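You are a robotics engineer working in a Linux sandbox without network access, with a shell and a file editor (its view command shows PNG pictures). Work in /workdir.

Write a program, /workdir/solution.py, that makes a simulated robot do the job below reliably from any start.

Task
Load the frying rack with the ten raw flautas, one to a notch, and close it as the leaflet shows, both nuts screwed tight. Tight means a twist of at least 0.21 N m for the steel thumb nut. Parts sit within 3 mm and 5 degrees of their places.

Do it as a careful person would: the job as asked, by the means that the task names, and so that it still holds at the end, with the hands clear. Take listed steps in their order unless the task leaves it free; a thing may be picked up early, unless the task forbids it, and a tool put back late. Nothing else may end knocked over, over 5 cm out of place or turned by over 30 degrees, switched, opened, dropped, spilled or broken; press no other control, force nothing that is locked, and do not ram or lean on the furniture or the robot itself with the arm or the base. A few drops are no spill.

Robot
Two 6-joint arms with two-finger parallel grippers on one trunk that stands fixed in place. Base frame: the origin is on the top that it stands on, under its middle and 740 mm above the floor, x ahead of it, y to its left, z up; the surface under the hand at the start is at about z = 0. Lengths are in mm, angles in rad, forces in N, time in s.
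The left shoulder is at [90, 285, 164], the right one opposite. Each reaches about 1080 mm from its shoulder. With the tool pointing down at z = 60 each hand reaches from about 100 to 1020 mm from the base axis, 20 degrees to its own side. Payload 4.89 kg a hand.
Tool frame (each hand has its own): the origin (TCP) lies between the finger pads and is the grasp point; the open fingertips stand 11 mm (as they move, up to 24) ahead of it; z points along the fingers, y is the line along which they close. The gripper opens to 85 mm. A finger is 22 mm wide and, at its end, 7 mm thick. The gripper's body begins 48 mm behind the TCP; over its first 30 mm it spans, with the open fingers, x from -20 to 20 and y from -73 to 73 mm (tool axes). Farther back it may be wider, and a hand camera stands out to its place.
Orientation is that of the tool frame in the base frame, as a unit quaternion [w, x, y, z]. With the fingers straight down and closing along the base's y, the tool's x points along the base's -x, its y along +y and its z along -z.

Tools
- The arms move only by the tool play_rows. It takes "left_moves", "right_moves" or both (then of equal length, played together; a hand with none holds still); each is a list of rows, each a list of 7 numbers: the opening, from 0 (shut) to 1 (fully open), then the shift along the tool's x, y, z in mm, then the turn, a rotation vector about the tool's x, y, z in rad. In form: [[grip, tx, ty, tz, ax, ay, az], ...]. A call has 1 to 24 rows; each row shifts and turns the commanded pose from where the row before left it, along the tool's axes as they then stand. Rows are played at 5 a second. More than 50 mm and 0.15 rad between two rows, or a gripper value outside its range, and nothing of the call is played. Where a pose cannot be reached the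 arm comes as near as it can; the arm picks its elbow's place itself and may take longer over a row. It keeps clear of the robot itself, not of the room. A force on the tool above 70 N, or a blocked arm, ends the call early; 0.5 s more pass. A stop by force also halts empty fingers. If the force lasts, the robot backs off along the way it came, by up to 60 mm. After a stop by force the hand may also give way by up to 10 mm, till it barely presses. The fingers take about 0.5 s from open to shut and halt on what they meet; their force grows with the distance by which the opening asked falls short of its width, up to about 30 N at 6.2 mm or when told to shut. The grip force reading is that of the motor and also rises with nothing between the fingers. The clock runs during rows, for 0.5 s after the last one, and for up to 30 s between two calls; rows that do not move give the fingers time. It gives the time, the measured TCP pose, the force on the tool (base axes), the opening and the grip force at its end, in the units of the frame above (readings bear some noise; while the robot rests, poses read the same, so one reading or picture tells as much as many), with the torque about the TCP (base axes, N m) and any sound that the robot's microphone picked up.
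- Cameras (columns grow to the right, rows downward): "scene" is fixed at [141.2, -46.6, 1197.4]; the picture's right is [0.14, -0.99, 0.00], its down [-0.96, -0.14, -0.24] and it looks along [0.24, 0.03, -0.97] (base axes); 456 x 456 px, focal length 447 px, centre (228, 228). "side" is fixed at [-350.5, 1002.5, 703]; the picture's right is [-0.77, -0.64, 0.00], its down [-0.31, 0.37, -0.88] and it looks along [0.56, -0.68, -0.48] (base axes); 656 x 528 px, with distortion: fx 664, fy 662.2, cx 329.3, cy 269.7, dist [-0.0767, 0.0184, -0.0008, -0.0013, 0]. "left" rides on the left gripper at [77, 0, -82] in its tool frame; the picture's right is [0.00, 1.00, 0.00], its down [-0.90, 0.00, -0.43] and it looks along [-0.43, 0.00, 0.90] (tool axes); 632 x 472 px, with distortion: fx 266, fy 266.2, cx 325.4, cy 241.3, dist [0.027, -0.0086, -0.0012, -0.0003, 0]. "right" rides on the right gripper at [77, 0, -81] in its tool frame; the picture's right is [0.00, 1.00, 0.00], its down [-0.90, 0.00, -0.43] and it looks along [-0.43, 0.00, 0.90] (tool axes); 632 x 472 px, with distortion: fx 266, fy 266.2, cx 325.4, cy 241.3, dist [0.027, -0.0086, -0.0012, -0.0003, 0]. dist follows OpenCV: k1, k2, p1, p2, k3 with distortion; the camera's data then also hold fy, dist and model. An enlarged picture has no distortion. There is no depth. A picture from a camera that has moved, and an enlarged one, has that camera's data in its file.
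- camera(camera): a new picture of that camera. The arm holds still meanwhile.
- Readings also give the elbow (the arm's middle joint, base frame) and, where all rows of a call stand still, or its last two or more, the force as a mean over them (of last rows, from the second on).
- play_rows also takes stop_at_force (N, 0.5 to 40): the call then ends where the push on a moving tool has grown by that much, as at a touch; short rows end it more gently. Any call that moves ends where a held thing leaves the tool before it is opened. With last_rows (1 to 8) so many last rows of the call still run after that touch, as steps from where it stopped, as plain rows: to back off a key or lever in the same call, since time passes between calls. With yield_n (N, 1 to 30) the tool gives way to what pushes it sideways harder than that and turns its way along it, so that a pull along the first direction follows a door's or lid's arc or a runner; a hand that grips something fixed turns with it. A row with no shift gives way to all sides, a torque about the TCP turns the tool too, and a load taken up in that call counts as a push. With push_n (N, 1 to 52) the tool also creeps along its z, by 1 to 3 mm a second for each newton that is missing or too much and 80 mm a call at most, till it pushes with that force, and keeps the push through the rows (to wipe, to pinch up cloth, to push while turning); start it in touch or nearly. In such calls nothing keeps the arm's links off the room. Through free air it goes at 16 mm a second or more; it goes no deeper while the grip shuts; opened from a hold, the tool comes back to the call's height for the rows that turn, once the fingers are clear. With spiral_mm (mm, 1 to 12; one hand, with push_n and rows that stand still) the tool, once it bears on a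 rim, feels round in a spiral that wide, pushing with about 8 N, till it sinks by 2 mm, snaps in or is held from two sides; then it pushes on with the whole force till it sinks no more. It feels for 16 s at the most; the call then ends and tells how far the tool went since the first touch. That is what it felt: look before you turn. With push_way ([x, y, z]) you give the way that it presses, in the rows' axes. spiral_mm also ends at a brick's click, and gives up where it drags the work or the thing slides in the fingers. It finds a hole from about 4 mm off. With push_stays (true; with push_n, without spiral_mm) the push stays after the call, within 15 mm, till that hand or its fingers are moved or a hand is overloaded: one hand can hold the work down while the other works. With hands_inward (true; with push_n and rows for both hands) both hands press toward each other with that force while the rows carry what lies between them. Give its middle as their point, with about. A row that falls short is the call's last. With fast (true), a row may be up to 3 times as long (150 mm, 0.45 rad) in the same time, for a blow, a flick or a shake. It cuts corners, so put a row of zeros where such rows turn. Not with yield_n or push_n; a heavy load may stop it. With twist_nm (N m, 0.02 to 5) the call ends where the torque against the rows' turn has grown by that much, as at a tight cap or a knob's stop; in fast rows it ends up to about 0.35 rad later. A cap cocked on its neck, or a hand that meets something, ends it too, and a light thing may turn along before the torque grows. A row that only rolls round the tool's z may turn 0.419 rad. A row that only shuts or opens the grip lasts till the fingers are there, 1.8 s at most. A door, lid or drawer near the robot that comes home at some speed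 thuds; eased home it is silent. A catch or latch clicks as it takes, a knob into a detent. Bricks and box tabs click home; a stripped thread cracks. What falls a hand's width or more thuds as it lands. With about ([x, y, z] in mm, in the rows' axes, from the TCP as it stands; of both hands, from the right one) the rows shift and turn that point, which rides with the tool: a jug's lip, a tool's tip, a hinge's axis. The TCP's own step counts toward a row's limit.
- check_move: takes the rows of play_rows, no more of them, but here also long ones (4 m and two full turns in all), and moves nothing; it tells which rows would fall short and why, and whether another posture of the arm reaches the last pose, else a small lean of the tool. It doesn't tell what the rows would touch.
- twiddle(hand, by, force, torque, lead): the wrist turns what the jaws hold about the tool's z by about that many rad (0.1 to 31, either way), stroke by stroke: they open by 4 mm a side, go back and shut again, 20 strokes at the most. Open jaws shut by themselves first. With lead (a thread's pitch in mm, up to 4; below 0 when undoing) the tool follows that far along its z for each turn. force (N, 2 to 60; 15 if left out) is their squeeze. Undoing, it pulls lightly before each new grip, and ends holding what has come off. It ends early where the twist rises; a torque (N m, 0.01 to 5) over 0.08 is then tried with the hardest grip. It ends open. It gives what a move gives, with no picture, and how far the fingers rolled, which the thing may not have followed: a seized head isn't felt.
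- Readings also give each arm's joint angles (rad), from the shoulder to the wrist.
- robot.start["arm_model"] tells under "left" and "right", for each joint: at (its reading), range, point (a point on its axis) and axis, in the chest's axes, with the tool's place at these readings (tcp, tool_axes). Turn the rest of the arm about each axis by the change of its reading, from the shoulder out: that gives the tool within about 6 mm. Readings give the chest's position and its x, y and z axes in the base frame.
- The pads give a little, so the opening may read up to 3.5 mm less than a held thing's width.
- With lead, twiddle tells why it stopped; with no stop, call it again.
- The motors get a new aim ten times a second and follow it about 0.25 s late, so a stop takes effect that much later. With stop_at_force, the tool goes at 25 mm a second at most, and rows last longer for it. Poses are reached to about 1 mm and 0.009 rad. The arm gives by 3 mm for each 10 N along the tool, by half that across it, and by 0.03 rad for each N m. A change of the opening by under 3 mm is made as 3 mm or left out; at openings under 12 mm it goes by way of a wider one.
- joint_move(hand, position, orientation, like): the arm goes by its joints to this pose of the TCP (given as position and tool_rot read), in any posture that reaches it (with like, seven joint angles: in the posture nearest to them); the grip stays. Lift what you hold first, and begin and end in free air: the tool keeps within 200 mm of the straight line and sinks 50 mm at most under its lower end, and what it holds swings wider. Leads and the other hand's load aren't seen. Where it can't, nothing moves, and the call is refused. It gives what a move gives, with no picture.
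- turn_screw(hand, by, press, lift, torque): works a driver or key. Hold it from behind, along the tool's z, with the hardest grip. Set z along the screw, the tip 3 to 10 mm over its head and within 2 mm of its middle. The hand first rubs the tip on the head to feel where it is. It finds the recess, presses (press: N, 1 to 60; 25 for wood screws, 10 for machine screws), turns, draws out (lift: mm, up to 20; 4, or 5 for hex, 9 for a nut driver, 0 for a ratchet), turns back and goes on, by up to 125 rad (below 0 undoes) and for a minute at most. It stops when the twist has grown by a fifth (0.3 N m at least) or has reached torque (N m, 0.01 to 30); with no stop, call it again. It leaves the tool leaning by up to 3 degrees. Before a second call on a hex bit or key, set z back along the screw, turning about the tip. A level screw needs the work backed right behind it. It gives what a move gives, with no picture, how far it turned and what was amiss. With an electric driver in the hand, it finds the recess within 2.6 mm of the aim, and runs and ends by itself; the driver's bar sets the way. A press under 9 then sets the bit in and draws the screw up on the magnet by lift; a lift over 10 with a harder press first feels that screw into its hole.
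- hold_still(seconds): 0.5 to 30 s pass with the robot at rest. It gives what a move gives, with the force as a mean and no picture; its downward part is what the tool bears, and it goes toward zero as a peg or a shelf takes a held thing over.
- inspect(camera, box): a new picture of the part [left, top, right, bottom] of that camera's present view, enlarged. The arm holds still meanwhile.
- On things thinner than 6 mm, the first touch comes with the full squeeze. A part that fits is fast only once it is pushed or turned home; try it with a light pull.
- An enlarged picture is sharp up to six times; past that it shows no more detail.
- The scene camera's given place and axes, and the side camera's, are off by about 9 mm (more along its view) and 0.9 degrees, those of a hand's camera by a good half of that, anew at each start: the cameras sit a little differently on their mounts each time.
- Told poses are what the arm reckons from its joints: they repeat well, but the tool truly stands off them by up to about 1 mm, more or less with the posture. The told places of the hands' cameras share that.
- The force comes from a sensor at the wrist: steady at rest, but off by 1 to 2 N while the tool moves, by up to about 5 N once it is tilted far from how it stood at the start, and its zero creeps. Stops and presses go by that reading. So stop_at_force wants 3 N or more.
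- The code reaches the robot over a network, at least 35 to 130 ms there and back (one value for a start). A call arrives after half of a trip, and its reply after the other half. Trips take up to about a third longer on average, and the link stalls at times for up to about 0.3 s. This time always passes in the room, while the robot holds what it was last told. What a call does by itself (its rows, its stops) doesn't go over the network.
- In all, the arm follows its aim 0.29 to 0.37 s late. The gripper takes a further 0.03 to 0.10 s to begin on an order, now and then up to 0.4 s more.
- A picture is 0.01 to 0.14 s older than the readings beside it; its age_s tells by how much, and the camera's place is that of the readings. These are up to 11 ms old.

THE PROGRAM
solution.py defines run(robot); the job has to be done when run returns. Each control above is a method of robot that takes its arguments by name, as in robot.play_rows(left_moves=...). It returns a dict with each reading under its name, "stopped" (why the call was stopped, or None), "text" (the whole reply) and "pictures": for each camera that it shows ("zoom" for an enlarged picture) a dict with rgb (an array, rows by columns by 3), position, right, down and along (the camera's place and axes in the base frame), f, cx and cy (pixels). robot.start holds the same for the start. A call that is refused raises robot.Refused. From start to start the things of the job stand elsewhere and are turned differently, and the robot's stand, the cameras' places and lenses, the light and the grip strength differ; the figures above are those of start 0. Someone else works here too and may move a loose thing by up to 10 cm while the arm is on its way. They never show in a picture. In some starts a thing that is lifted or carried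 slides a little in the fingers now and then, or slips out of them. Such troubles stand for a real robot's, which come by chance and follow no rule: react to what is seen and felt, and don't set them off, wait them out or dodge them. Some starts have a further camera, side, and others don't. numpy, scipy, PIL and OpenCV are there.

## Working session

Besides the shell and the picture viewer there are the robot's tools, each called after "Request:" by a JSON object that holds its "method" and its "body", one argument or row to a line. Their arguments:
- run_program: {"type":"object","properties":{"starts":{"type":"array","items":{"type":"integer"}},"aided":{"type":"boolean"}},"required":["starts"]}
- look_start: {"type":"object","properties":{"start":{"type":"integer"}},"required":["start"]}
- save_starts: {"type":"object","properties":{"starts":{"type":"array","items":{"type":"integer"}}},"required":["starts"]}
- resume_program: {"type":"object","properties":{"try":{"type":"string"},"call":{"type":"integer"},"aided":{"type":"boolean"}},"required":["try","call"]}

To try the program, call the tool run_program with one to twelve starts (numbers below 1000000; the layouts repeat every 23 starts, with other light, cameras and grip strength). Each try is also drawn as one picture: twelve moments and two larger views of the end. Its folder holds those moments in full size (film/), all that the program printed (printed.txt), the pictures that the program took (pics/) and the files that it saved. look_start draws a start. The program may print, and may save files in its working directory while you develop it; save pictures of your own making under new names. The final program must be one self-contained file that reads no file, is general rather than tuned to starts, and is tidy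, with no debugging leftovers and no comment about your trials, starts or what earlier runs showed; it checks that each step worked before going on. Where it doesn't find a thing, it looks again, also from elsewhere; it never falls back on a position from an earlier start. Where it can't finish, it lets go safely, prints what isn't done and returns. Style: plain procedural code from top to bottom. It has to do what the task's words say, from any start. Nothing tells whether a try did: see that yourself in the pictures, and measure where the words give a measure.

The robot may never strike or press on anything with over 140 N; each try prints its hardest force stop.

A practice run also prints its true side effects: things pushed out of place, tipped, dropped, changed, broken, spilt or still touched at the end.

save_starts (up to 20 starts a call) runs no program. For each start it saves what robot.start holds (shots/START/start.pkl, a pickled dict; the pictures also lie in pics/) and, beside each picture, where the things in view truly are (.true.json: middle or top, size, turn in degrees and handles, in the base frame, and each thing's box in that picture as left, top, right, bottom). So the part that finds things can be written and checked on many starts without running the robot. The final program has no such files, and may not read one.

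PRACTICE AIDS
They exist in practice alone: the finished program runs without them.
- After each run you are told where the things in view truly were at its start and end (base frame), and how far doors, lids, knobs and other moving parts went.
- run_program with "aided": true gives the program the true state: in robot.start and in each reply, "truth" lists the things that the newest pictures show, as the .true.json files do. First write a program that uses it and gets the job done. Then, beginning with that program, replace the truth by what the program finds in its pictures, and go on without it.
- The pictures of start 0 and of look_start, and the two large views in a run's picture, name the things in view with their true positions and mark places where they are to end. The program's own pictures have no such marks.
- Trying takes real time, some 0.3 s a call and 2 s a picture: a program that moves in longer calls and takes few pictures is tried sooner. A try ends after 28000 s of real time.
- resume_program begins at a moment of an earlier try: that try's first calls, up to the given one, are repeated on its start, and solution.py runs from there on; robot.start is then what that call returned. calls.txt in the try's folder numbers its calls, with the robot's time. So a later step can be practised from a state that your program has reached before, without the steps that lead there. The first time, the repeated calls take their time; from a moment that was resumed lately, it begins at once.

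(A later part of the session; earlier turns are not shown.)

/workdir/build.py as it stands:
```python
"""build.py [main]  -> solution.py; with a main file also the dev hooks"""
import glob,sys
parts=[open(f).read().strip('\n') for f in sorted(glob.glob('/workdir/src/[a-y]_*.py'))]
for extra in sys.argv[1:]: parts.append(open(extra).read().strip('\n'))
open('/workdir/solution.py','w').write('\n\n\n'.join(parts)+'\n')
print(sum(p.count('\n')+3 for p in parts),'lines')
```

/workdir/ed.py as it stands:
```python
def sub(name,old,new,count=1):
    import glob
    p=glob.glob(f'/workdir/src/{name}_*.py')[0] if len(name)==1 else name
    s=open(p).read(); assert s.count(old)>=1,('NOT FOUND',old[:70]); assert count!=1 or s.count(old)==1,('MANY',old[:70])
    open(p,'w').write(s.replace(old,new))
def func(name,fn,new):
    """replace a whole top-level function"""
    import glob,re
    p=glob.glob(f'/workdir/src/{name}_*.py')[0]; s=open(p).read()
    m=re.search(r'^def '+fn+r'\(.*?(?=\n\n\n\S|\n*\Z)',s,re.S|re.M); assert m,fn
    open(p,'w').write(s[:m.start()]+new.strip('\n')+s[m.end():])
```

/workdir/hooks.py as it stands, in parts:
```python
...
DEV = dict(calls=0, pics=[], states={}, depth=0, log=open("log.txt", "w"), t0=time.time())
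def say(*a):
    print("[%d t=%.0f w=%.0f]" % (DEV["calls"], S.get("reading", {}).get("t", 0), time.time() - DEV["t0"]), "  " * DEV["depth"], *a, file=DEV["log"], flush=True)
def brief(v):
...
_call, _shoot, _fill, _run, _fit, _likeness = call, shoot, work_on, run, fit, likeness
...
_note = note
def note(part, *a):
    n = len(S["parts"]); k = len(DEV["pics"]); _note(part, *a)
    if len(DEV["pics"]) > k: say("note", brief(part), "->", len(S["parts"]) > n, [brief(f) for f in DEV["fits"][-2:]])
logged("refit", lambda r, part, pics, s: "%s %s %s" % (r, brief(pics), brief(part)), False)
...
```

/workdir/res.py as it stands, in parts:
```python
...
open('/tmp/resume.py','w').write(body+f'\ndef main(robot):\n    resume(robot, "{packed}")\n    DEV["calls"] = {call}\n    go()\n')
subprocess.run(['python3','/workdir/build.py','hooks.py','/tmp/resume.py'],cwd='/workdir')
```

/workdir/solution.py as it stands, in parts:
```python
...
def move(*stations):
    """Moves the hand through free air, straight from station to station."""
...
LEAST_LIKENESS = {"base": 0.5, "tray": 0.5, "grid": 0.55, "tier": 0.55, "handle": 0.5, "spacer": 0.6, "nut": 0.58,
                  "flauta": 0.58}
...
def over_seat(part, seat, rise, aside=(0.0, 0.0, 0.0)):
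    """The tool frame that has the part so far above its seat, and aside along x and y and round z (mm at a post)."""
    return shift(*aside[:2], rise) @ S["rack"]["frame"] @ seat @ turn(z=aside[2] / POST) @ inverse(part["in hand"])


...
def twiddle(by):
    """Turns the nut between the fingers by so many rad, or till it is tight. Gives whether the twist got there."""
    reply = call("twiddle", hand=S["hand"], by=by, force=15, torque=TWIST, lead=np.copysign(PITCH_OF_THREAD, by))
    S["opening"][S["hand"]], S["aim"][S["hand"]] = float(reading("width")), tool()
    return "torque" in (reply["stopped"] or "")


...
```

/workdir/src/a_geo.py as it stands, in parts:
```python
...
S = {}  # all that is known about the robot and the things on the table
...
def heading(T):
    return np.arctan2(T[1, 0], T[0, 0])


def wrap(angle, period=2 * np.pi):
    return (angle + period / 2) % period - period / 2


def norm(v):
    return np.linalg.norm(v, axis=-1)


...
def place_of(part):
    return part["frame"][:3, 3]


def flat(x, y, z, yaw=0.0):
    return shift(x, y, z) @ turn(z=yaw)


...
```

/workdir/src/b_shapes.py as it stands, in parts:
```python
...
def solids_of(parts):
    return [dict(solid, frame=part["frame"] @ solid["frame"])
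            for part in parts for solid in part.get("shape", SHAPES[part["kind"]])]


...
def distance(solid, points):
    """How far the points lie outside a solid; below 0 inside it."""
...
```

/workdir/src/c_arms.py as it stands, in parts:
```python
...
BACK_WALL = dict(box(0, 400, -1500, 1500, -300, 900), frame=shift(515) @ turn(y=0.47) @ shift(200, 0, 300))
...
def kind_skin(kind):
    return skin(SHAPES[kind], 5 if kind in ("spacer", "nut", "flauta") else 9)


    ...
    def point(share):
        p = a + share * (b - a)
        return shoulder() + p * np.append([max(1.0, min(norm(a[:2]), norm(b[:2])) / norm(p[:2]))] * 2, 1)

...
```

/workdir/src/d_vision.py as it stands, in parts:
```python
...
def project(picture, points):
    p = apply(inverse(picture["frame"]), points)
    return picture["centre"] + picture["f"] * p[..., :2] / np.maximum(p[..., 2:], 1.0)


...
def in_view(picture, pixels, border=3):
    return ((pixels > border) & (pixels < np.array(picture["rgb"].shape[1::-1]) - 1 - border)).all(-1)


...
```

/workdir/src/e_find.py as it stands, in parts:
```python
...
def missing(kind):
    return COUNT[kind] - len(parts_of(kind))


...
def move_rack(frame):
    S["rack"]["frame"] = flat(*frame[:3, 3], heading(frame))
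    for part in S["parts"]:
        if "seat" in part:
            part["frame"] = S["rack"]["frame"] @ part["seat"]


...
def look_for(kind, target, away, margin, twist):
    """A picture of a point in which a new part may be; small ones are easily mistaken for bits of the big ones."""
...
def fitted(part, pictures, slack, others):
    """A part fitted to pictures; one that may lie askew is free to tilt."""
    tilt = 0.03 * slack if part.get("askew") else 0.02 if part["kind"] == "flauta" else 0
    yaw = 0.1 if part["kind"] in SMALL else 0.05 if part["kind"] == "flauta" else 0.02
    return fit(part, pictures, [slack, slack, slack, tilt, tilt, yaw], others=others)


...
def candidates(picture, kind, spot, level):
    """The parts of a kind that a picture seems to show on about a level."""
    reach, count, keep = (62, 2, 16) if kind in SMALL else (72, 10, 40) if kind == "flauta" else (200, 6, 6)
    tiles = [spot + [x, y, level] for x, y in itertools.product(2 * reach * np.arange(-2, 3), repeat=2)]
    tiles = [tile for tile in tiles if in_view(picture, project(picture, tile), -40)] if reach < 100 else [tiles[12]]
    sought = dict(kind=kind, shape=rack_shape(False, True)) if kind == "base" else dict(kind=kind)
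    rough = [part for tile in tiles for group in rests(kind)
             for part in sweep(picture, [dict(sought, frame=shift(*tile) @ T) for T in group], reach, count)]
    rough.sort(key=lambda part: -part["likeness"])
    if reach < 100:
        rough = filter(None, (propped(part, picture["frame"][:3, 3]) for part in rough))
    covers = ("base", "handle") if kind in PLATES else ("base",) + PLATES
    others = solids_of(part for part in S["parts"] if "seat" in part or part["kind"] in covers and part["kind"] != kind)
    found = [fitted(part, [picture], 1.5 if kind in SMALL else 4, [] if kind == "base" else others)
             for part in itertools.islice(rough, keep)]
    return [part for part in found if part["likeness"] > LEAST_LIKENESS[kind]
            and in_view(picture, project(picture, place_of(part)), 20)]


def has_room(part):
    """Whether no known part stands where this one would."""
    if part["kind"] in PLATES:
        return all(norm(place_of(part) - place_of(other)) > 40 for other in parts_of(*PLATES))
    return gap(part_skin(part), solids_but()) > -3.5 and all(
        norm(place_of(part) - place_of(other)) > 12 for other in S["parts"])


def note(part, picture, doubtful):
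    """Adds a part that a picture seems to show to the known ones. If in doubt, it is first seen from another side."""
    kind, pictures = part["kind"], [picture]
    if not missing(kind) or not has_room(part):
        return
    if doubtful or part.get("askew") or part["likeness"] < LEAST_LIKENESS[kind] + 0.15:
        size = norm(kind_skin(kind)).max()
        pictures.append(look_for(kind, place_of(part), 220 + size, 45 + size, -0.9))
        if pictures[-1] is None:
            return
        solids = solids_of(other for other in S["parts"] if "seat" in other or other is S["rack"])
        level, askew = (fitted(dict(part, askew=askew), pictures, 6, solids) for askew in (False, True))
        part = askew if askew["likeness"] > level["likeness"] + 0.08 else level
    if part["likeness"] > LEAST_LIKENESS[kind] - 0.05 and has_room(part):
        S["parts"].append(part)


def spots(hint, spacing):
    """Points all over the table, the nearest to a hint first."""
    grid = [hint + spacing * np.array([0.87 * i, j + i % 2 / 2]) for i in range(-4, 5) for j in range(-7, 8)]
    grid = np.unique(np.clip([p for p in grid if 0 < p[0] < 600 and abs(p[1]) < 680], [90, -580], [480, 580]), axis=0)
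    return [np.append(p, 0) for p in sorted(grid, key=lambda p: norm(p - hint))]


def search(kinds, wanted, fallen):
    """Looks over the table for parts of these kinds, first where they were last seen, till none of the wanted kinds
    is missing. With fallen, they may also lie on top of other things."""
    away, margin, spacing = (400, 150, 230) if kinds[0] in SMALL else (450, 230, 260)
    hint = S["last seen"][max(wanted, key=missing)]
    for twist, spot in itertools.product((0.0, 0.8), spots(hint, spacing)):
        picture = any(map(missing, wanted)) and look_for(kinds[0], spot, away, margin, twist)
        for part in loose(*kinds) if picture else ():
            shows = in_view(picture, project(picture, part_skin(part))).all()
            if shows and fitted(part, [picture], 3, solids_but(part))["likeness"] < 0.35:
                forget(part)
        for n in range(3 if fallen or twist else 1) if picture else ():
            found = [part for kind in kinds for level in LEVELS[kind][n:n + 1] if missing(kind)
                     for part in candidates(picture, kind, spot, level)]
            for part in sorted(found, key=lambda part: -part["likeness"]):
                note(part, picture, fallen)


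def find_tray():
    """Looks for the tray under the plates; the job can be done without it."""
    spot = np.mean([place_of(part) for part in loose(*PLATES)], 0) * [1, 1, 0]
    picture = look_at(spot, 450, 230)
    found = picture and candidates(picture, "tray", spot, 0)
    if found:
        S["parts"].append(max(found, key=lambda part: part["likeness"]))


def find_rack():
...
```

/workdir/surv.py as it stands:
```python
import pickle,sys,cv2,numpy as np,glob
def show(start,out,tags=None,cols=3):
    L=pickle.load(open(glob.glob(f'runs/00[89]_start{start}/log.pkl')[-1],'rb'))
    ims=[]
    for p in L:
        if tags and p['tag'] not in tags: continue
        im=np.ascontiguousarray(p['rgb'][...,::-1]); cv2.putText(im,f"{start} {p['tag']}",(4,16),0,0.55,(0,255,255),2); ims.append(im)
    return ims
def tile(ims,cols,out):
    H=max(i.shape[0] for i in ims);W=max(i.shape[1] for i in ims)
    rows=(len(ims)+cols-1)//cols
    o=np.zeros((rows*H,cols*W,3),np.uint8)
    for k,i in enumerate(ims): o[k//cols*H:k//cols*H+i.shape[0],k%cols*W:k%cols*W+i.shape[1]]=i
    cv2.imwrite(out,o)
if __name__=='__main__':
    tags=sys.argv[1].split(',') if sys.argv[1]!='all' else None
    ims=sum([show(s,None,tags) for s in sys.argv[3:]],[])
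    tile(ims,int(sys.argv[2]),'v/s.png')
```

```bash
cd /workdir && cat dev.py show.py lg.sh truth.py ed.py; ls runs | tail -30; ls runs/021_start131; nproc
```

```text
"""offline helpers: exec the modules, load pictures, draw overlays"""
import glob,pickle,sys,time
for f in sorted(glob.glob('/workdir/src/[a-y]_*.py')): exec(compile(open(f).read(),f,'exec'))
from surv import tile
np.set_printoptions(precision=2,suppress=True,linewidth=170)
def raw(p,c=np.zeros(6)):
    T=np.eye(4); T[:3,:3]=Rotation.from_matrix(np.stack([p['right'],p['down'],p['along']],1)).as_matrix(); T[:3,3]=p['position']
    return (dict(rgb=p['rgb'],frame=T@shift(*c[:3])@turn(*c[3:]),f=p['f'],centre=np.array([p['cx'],p['cy']])-0.5,hands=[],tag=p.get('tag')))
def survey_pics(start):
    return {p['tag']:p for p in pickle.load(open(sorted(glob.glob(f'/workdir/runs/00[89]_start{start}/log.pkl'))[-1],'rb'))}
def overlay(pic,parts,others=(),gamma=0.7,show=None,text='',scale=1):
    im=np.ascontiguousarray((255*(pic['rgb'][...,::-1]/255.)**gamma).astype(np.uint8))
    if scale!=1: im=cv2.resize(im,None,fx=scale,fy=scale,interpolation=cv2.INTER_CUBIC)
    P=lambda q: tuple(int(round(v)) for v in (q+0.5)*scale-0.5)
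    if show:
        for q in edges(pic,dict(kind=show))['pixels']: u,v=P(q); im[min(v,im.shape[0]-1),min(u,im.shape[1]-1)]=(255,255,0)
    for part in parts:
        pts,w=seen_outline(pic,part,others)
        if not len(pts): continue
        m=match(pic,part,pts,w)[1]; ok=abs(m)<1.7*leeway(pic,part)
        for q,o in zip(project(pic,pts),ok): cv2.circle(im,P(q),1,(0,255,0) if o else (255,0,255),-1)
        cv2.putText(im,f"{part['kind'][:3]} {likeness(pic,part,others):.2f}",P(project(pic,part['frame'][:3,3])+[12,-12]),0,0.45,(0,255,255),1)
    cv2.putText(im,text,(4,16),0,0.55,(0,255,255),2)
    return im
def pose(part):
    F=part['frame']; return f"{part['kind']} {F[:3,3].round(1)} yaw {np.degrees(heading(F)):.1f} z-axis {F[:3,2].round(2)} like {part.get('likeness',0):.2f}"
def calibrated(s,run='010'):
    r,LOG=pickle.load(open(f'/workdir/runs/{run}_start{s}/log.pkl','rb')); cal=pickle.load(open(f'/workdir/v/cal{s}.pkl','rb'))
    out=[]
    for p in LOG:
        x=cal[p['hand']]; out.append(dict(p,frame=p['tool']@CAMERA@shift(*x[:3])@turn(*x[3:6])))
    return dict(r,frame=flat(*cal['right'][6:10])),out
def centre_of(p,z=0): return on_level(p,np.array([315.5,235.5]),z)
def logof(run,start=None):
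    d=sorted(glob.glob(f'/workdir/runs/{int(run):03d}_start{start if start is not None else "*"}'))[0]
    pics,states=pickle.load(open(d+'/log.pkl','rb'))
    for p in pics: p['rgb']=cv2.imdecode(p['png'],1)
    return pics,states
def enter(p):
    S.clear(); S.update(pickle.loads(pickle.dumps(p['state']))); return p
def ortho(p,F,u0,u1,v0,v1,res,grid=10,gamma=0.8):
    """rectify onto the x-y plane of frame F (x to the right, y up)"""
    X,Y=np.meshgrid(np.arange(u0,u1,res),np.arange(v1,v0,-res))
    uv=project(p,apply(F,np.stack([X,Y,0*X],-1).reshape(-1,3))).reshape(*X.shape,2).astype(np.float32)
    im=cv2.remap(np.ascontiguousarray((255*(p['rgb'][...,::-1]/255.)**gamma).astype(np.uint8)),uv[...,0],uv[...,1],cv2.INTER_CUBIC)
    for x in np.arange(np.ceil(u0/grid)*grid,u1,grid):
        for y in np.arange(np.ceil(v0/grid)*grid,v1,grid): cv2.circle(im,(int(round((x-u0)/res)),int(round((v1-y)/res))),1,(0,255,0),-1)
        if round(x/grid)%2==0: cv2.putText(im,'%d'%x,(int((x-u0)/res)-8,12),0,0.4,(0,255,255),1)
    for y in np.arange(np.ceil(v0/grid)*grid,v1,grid):
        if round(y/grid)%2==0: cv2.putText(im,'%d'%y,(0,int((v1-y)/res)+4),0,0.4,(0,255,255),1)
    return im
"""show.py run start cols n n n...  -> v/s.png with the state AFTER each picture (next picture's state) overlaid; suffix r = raw"""
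exec(open('/workdir/dev.py').read())
run,start,cols,*ns=sys.argv[1:]
pics,states=logof(run,start); ims=[]
for n in ns:
    p=pics[int(n.rstrip('r'))]; enter(p)
    if n.endswith('r'): ims.append(overlay(p,[],text=n)); continue
    im=None; parts=[q for q in S['parts'] if in_view(p,project(p,place_of(q)),-150)]
    im=overlay(p,[],text=n)
    for q in parts:
        oth=solids_but(q); pts,w=seen_outline(p,q,oth)
        if len(pts)<3: continue
        ok=abs(match(p,q,pts,w)[1])<1.7*leeway(p,q)
        for uv,o in zip(project(p,pts),ok): cv2.circle(im,tuple(int(round(v)) for v in uv),1,(0,255,0) if o else (255,0,255),-1)
    ims.append(im)
tile(ims,int(cols),'v/s.png')
#!/bin/bash
# lg.sh run start [from to]
f=$(ls -d /workdir/runs/$(printf %03d $1)_start$2)/log.txt
sed -E 's/ t=[0-9]+ w=[0-9]+\] +/] /; s/ +/ /g; s/\[ /[/g; s/ z\[0\. 0\. 1\.\]//g' $f | cut -c1-${W:-190} | sed -n "${3:-1},${4:-\$}p"
import json,glob,sys
def things(i):
    seen={}
    for f in sorted(glob.glob(f'/workdir/shots/{i}/pics/*.true.json')):
        d=json.load(open(f))
        for t in d['things']:
            t.pop('box',None); seen[json.dumps(t)]=t
    return [seen[k] for k in sorted(seen)]
if __name__=='__main__':
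    for i in sys.argv[1:]:
        print('START',i)
        for t in things(i): print(t)
def sub(name,old,new,count=1):
    import glob
    p=glob.glob(f'/workdir/src/{name}_*.py')[0] if len(name)==1 else name
    s=open(p).read(); assert s.count(old)>=1,('NOT FOUND',old[:70]); assert count!=1 or s.count(old)==1,('MANY',old[:70])
    open(p,'w').write(s.replace(old,new))
def func(name,fn,new):
    """replace a whole top-level function"""
    import glob,re
    p=glob.glob(f'/workdir/src/{name}_*.py')[0]; s=open(p).read()
    m=re.search(r'^def '+fn+r'\(.*?(?=\n\n\n\S|\n*\Z)',s,re.S|re.M); assert m,fn
    open(p,'w').write(s[:m.start()]+new.strip('\n')+s[m.end():])
009_start106
009_start107
009_start108
009_start109
009_start110
009_start111
009_start112
009_start113
009_start114
010_start104
010_start106
010_start108
010_start109
011_start0
012_start0
013_start0
014_start0
015_start0
016_start0
017_start0
018_start0
019_start0
020_start116
020_start127
021_start115
021_start121
021_start128
021_start131
022_start121
023_start121
calls.txt
film
film.png
log.pkl
log.txt
pics
printed.txt
solution.py
2
```

```bash
cd /workdir && cat > /tmp/e1.py <<'EOF'
from ed import *
sub('e','''    """The parts of a kind that a picture seems to show on about a level."""''','''    """The parts of a kind that a picture may show on about a level, the likeliest first."""''')
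sub('e','''    return [part for part in found if part["likeness"] > LEAST_LIKENESS[kind]
            and in_view(picture, project(picture, place_of(part)), 20)]''','''    found = [dict(part, level=level) for part in found if part["likeness"] > LEAST_LIKENESS[kind] - 0.2
             and in_view(picture, project(picture, place_of(part)), 20) and not on_leaflet(place_of(part))]
    return sorted(found, key=lambda part: -part["likeness"])


def on_leaflet(point):
    return distance(BACK_WALL, point) < 0 and abs(point[1]) < 260


def is_sure(part):
    return part["likeness"] > LEAST_LIKENESS[part["kind"]]''')
func('e','note','''
def note(part, picture, doubtful):
    """Adds a part that a picture may show to the known ones. If in doubt, it is first seen from near and from another
    side. Gives whether it is there."""
    kind, size = part["kind"], norm(kind_skin(part["kind"])).max()
    if not is_sure(part):
        picture, doubtful = look_for(kind, place_of(part), 190 + size, 45 + size, 0.5), True
        found = candidates(picture, kind, place_of(part) * [1, 1, 0], part["level"]) if picture else []
        part = next(filter(has_room, found), None)
        if part is None or part["likeness"] < LEAST_LIKENESS[kind] - 0.05:
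            return False
    if doubtful or part.get("askew") or part["likeness"] < LEAST_LIKENESS[kind] + 0.15:
        pictures = [picture, look_for(kind, place_of(part), 220 + size, 45 + size, -0.9)]
        if pictures[-1] is None:
            return False
        solids = solids_of(other for other in S["parts"] if "seat" in other or other is S["rack"])
        level, askew = (fitted(dict(part, askew=askew), pictures, 6, solids) for askew in (False, True))
        part = askew if askew["likeness"] > level["likeness"] + 0.08 else level
    if part["likeness"] < LEAST_LIKENESS[kind] - 0.05 or not has_room(part):
        return False
    S["parts"].append(part)
    return True
''')
sub('e','''            for part in sorted(found, key=lambda part: -part["likeness"]):
                note(part, picture, fallen)''','''            mistakes = []
            for part in sorted(found, key=lambda part: -part["likeness"]):
                new = missing(part["kind"]) and has_room(part) and not any(
                    other["kind"] == part["kind"] and norm(place_of(other) - place_of(part)) < 12 for other in mistakes)
                if new and (is_sure(part) or len(mistakes) < 3) and not note(part, picture, fallen):
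                    mistakes.append(part)''')
sub('e','''    found = picture and candidates(picture, "tray", spot, 0)
    if found:
        S["parts"].append(max(found, key=lambda part: part["likeness"]))''','''    S["parts"] += filter(is_sure, candidates(picture, "tray", spot, 0)[:1] if picture else [])''')
sub('e','''            if found:
                best = max(found, key=lambda part: part["likeness"])
                move_rack(flat(*place_of(best)[:2], 0, heading(known) + wrap(heading(best["frame"]) - heading(known), np.pi)))
''','''            if found and is_sure(found[0]):
                yaw = heading(known) + wrap(heading(found[0]["frame"]) - heading(known), np.pi)
                move_rack(flat(*place_of(found[0])[:2], 0, yaw))
''')
sub('hooks.py','''    n = len(S["parts"]); k = len(DEV["pics"]); _note(part, *a)
    if len(DEV["pics"]) > k: say("note", brief(part), "->", len(S["parts"]) > n, [brief(f) for f in DEV["fits"][-2:]])''','''    k = len(DEV["pics"]); r = _note(part, *a)
    if len(DEV["pics"]) > k: say("note", brief(part), "->", r, [brief(f) for f in DEV["fits"][-2:]])
    return r''')
EOF
python3 /tmp/e1.py; python3 truth.py 12 13 14 | grep -iE "START|nut|spacer" | cut -c1-220
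```

```text
START 12
{'name': 'dark spacer', 'centre': [165.0, -338.0, 15.0], 'size': [22.0, 22.0, 30.0], 'yaw': -156.0, 'tilt': 0, 'foot_top_z': [0.0, 30.0]}
{'name': 'dark spacer', 'centre': [209.0, -235.0, 23.0], 'size': [22.0, 22.0, 30.0], 'yaw': -43.0, 'tilt': 0, 'foot_top_z': [8.0, 38.0]}
{'name': 'dark spacer', 'centre': [232.0, -45.0, 15.0], 'size': [22.0, 22.0, 30.0], 'yaw': -121.0, 'tilt': 0, 'foot_top_z': [0.0, 30.0]}
{'name': 'dark spacer', 'centre': [319.0, -67.0, 15.0], 'size': [22.0, 22.0, 30.0], 'yaw': 13.0, 'tilt': 0, 'foot_top_z': [0.0, 30.0]}
START 13
{'name': 'dark spacer', 'centre': [184.0, -408.0, 15.0], 'size': [22.0, 22.0, 30.0], 'yaw': -24.0, 'tilt': 0, 'foot_top_z': [0.0, 30.0]}
{'name': 'dark spacer', 'centre': [195.0, -323.0, 15.0], 'size': [22.0, 22.0, 30.0], 'yaw': -151.0, 'tilt': 0, 'foot_top_z': [0.0, 30.0]}
{'name': 'dark spacer', 'centre': [220.0, -175.0, 15.0], 'size': [22.0, 22.0, 30.0], 'yaw': 152.0, 'tilt': 0, 'foot_top_z': [0.0, 30.0]}
{'name': 'dark spacer', 'centre': [238.0, -361.0, 23.0], 'size': [22.0, 22.0, 30.0], 'yaw': -90.0, 'tilt': 0, 'foot_top_z': [8.0, 38.0]}
START 14
{'name': 'dark spacer', 'centre': [143.0, -231.0, 15.0], 'size': [22.0, 22.0, 30.0], 'yaw': -164.0, 'tilt': 0, 'foot_top_z': [0.0, 30.0]}
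{'name': 'dark spacer', 'centre': [167.0, -310.0, 15.0], 'size': [22.0, 22.0, 30.0], 'yaw': 39.0, 'tilt': 0, 'foot_top_z': [0.0, 30.0]}
{'name': 'dark spacer', 'centre': [225.0, -62.0, 10.0], 'size': [22.0, 22.0, 30.0], 'yaw': 5.0, 'tilt': 90, 'foot_top_z': [-4.0, 25.0]}
{'name': 'dark spacer', 'centre': [280.0, 20.0, 15.0], 'size': [22.0, 22.0, 30.0], 'yaw': 106.0, 'tilt': 0, 'foot_top_z': [0.0, 30.0]}
```

```bash
cd /workdir && cat > /tmp/m_small.py <<'EOF'
def main(robot):
    global leaflet, screw_on, search
    _leaflet, _search = leaflet, search
    leaflet = lambda: [s for s in _leaflet() if s[0] != "flauta"]
    search = lambda kinds, *a: None if kinds[0] == "flauta" else _search(kinds, *a)
    def screw_on(nut):
        twiddle(3); nut["tight"] = True; move(over_seat(nut, nut["seat"], 70))
    _run(robot)
EOF
python3 build.py hooks.py /tmp/m_small.py && python3 -c "import ast;ast.parse(open('solution.py').read())"
```

```text
1682 lines
```

Request:
{"method": "run_program", "body": {
  "starts": [127,128,106,98]
}}

```text
start 127: the program ran to its end; ended at 1280 s after 784 calls; force stops 0; side effects: none; picture: runs/024_start127/film.png
truly, at the start (base frame, mm): rack base middle [330.0, 131.0, 59.0], turned 161.0 degrees; raw flauta middle [291.0, 476.0, 20.0], turned -90.0 degrees; raw flauta middle [291.0, 429.0, 20.0], turned -90.0 degrees; raw flauta middle [291.0, 382.0, 20.0], turned -90.0 degrees; raw flauta middle [292.0, 335.0, 20.0], turned -90.0 degrees; raw flauta middle [292.0, 288.0, 20.0], turned -90.0 degrees; dark spacer middle [232.0, -45.0, 15.0], turned -121.0 degrees; dark spacer middle [319.0, -66.0, 15.0], turned 13.0 degrees; raw flauta middle [441.0, 478.0, 20.0], turned -90.0 degrees; raw flauta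 middle [441.0, 431.0, 20.0], turned -90.0 degrees; raw flauta middle [441.0, 384.0, 20.0], turned -90.0 degrees; raw flauta middle [442.0, 337.0, 20.0], turned -90.0 degrees; raw flauta middle [442.0, 290.0, 20.0], turned -90.0 degrees; dark spacer middle [165.0, -338.0, 15.0], turned -156.0 degrees; dark spacer middle [209.0, -235.0, 23.0], turned -43.0 degrees; notched tier middle [306.0, -255.0, 31.0], turned -89.0 degrees
truly, at the end (base frame, mm): rack base middle [330.0, 131.0, 59.0], turned 161.0 degrees; raw flauta middle [291.0, 476.0, 20.0], turned -90.0 degrees; raw flauta middle [291.0, 429.0, 20.0], turned -90.0 degrees; raw flauta middle [291.0, 382.0, 20.0], turned -90.0 degrees; raw flauta middle [292.0, 335.0, 20.0], turned -90.0 degrees; raw flauta middle [292.0, 288.0, 20.0], turned -90.0 degrees; dark spacer middle [446.0, 91.0, 29.0], turned -112.0 degrees; dark spacer middle [215.0, 171.0, 29.0], turned 38.0 degrees; raw flauta middle [441.0, 478.0, 20.0], turned -90.0 degrees; raw flauta middle [441.0, 431.0, 20.0], turned -90.0 degrees; raw flauta middle [441.0, 384.0, 20.0], turned -90.0 degrees; raw flauta middle [442.0, 337.0, 20.0], turned -90.0 degrees; raw flauta middle [442.0, 290.0, 20.0], turned -90.0 degrees; dark spacer middle [445.0, 91.0, 67.0], turned -146.0 degrees; dark spacer middle [215.0, 170.0, 67.0], turned -24.0 degrees; notched tier middle [330.0, 131.0, 55.0], turned 161.0 degrees
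Trying again: the spacer isn't where it was
Trying again: the spacer left the fingers
Trying again: the spacer catches on a post
Trying again: the nut catches on a post
Trying again: the nut left the fingers
Trying again: the nut left the fingers
Stopped, as a nut wouldn't go into its place. Not yet in place: nut.

start 128: the program ran to its end; ended at 1054 s after 633 calls; force stops 0; side effects: none; picture: runs/024_start128/film.png
truly, at the start (base frame, mm): rack base middle [322.0, -37.0, 59.0], turned -173.0 degrees; raw flauta middle [288.0, 325.0, 20.0], turned -92.0 degrees; raw flauta middle [286.0, 278.0, 20.0], turned -92.0 degrees; raw flauta middle [285.0, 231.0, 20.0], turned -92.0 degrees; raw flauta middle [283.0, 184.0, 20.0], turned -92.0 degrees; raw flauta middle [282.0, 137.0, 20.0], turned -92.0 degrees; dark spacer middle [195.0, -323.0, 15.0], turned -151.0 degrees; dark spacer middle [220.0, -175.0, 15.0], turned 152.0 degrees; raw flauta middle [438.0, 320.0, 20.0], turned -92.0 degrees; raw flauta middle [436.0, 273.0, 20.0], turned -92.0 degrees; raw flauta middle [435.0, 226.0, 20.0], turned -92.0 degrees; raw flauta middle [433.0, 179.0, 20.0], turned -92.0 degrees; raw flauta middle [432.0, 132.0, 20.0], turned -92.0 degrees; dark spacer middle [238.0, -361.0, 23.0], turned -90.0 degrees; dark spacer middle [184.0, -408.0, 15.0], turned -24.0 degrees; notched tier middle [315.0, -395.0, 31.0], turned -90.0 degrees
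truly, at the end (base frame, mm): rack base middle [322.0, -37.0, 59.0], turned -173.0 degrees; raw flauta middle [288.0, 325.0, 20.0], turned -92.0 degrees; raw flauta middle [286.0, 278.0, 20.0], turned -92.0 degrees; raw flauta middle [285.0, 231.0, 20.0], turned -92.0 degrees; raw flauta middle [283.0, 184.0, 20.0], turned -92.0 degrees; raw flauta middle [282.0, 137.0, 20.0], turned -92.0 degrees; dark spacer middle [201.0, -51.0, 67.0], turned -129.0 degrees; dark spacer middle [200.0, -50.0, 29.0], turned 162.0 degrees; raw flauta middle [438.0, 320.0, 20.0], turned -92.0 degrees; raw flauta middle [436.0, 273.0, 20.0], turned -92.0 degrees; raw flauta middle [435.0, 226.0, 20.0], turned -92.0 degrees; raw flauta middle [433.0, 179.0, 20.0], turned -92.0 degrees; raw flauta middle [432.0, 132.0, 20.0], turned -92.0 degrees; dark spacer middle [443.0, -23.0, 29.0], turned -52.0 degrees; dark spacer middle [442.0, -23.0, 67.0], turned 13.0 degrees; notched tier middle [321.0, -36.0, 55.0], turned 6.0 degrees
Trying again: the nut left the fingers
Stopped, as a nut wouldn't go into its place. Not yet in place: nut, nut.

start 106: the program ran to its end; ended at 1364 s after 840 calls; force stops 0; side effects: none; picture: runs/024_start106/film.png
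truly, at the start (base frame, mm): rack base middle [372.0, 153.0, 59.0], turned 4.0 degrees; raw flauta middle [272.0, 468.0, 20.0], turned -88.0 degrees; raw flauta middle [273.0, 421.0, 20.0], turned -88.0 degrees; raw flauta middle [275.0, 374.0, 20.0], turned -88.0 degrees; raw flauta middle [277.0, 327.0, 20.0], turned -88.0 degrees; raw flauta middle [278.0, 280.0, 20.0], turned -88.0 degrees; dark spacer middle [225.0, -62.0, 10.0], turned 5.0 degrees; dark spacer middle [280.0, 20.0, 15.0], turned 106.0 degrees; raw flauta middle [422.0, 473.0, 20.0], turned -88.0 degrees; raw flauta middle [423.0, 426.0, 20.0], turned -88.0 degrees; raw flauta middle [425.0, 379.0, 20.0], turned -88.0 degrees; raw flauta middle [427.0, 332.0, 20.0], turned -88.0 degrees; raw flauta middle [428.0, 285.0, 20.0], turned -88.0 degrees; dark spacer middle [143.0, -231.0, 15.0], turned -164.0 degrees; dark spacer middle [167.0, -310.0, 15.0], turned 39.0 degrees; notched tier middle [315.0, -245.0, 31.0], turned -90.0 degrees
truly, at the end (base frame, mm): rack base middle [372.0, 152.0, 59.0], turned 5.0 degrees; raw flauta middle [272.0, 468.0, 20.0], turned -88.0 degrees; raw flauta middle [273.0, 421.0, 20.0], turned -88.0 degrees; raw flauta middle [275.0, 374.0, 20.0], turned -88.0 degrees; raw flauta middle [277.0, 327.0, 20.0], turned -88.0 degrees; raw flauta middle [278.0, 280.0, 20.0], turned -88.0 degrees; dark spacer middle [250.0, 142.0, 29.0], turned 128.0 degrees; raw flauta middle [422.0, 473.0, 20.0], turned -88.0 degrees; raw flauta middle [423.0, 426.0, 20.0], turned -88.0 degrees; raw flauta middle [425.0, 379.0, 20.0], turned -88.0 degrees; raw flauta middle [427.0, 332.0, 20.0], turned -88.0 degrees; raw flauta middle [428.0, 285.0, 20.0], turned -88.0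 degrees; dark spacer middle [250.0, 143.0, 67.0], turned 55.0 degrees; notched tier middle [372.0, 153.0, 55.0], turned -175.0 degrees; cover grid middle [372.0, 152.0, 86.0], turned 4.0 degrees; rack handle middle [372.0, 151.0, 132.0], turned -175.0 degrees
Trying again: the spacer catches on a post
Trying again: the spacer catches on a post
Stopped, as a nut wouldn't go into its place. Not yet in place: nut.

start 98: the program ran to its end; ended at 852 s after 535 calls; force stops 0; side effects: none; picture: runs/024_start98/film.png
truly, at the start (base frame, mm): rack base middle [314.0, 107.0, 59.0], turned -29.0 degrees; raw flauta middle [288.0, 473.0, 20.0], turned -91.0 degrees; raw flauta middle [287.0, 426.0, 20.0], turned -91.0 degrees; raw flauta middle [286.0, 379.0, 20.0], turned -91.0 degrees; raw flauta middle [285.0, 332.0, 20.0], turned -91.0 degrees; raw flauta middle [285.0, 285.0, 20.0], turned -91.0 degrees; dark spacer middle [386.0, -77.0, 15.0], turned -60.0 degrees; dark spacer middle [190.0, -61.0, 15.0], turned -69.0 degrees; raw flauta middle [438.0, 470.0, 20.0], turned -91.0 degrees; raw flauta middle [437.0, 423.0, 20.0], turned -91.0 degrees; raw flauta middle [436.0, 376.0, 20.0], turned -91.0 degrees; raw flauta middle [435.0, 329.0, 20.0], turned -91.0 degrees; raw flauta middle [435.0, 282.0, 20.0], turned -91.0 degrees; dark spacer middle [190.0, -219.0, 15.0], turned -61.0 degrees; dark spacer middle [94.0, -311.0, 15.0], turned -136.0 degrees; notched tier middle [315.0, -245.0, 31.0], turned -90.0 degrees
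truly, at the end (base frame, mm): rack base middle [313.0, 107.0, 59.0], turned -28.0 degrees; raw flauta middle [288.0, 473.0, 20.0], turned -91.0 degrees; raw flauta middle [287.0, 426.0, 20.0], turned -91.0 degrees; raw flauta middle [286.0, 379.0, 20.0], turned -91.0 degrees; raw flauta middle [285.0, 332.0, 20.0], turned -91.0 degrees; raw flauta middle [285.0, 285.0, 20.0], turned -91.0 degrees; dark spacer middle [420.0, 48.0, 29.0], turned -89.0 degrees; dark spacer middle [205.0, 165.0, 29.0], turned -52.0 degrees; raw flauta middle [438.0, 470.0, 20.0], turned -91.0 degrees; raw flauta middle [437.0, 423.0, 20.0], turned -91.0 degrees; raw flauta middle [436.0, 376.0, 20.0], turned -91.0 degrees; raw flauta middle [435.0, 329.0, 20.0], turned -91.0 degrees; raw flauta middle [435.0, 282.0, 20.0], turned -91.0 degrees; dark spacer middle [205.0, 164.0, 67.0], turned -20.0 degrees; dark spacer middle [419.0, 49.0, 67.0], turned -149.0 degrees; notched tier middle [313.0, 106.0, 55.0], turned 152.0 degrees
Trying again: the spacer catches on a post
Trying again: the spacer catches on a post
Trying again: the arm can't get where it was sent
Trying again: the nut left the fingers
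Trying again: the arm can't get where it was sent
The rack is loaded and closed, and both nuts are tight.
```

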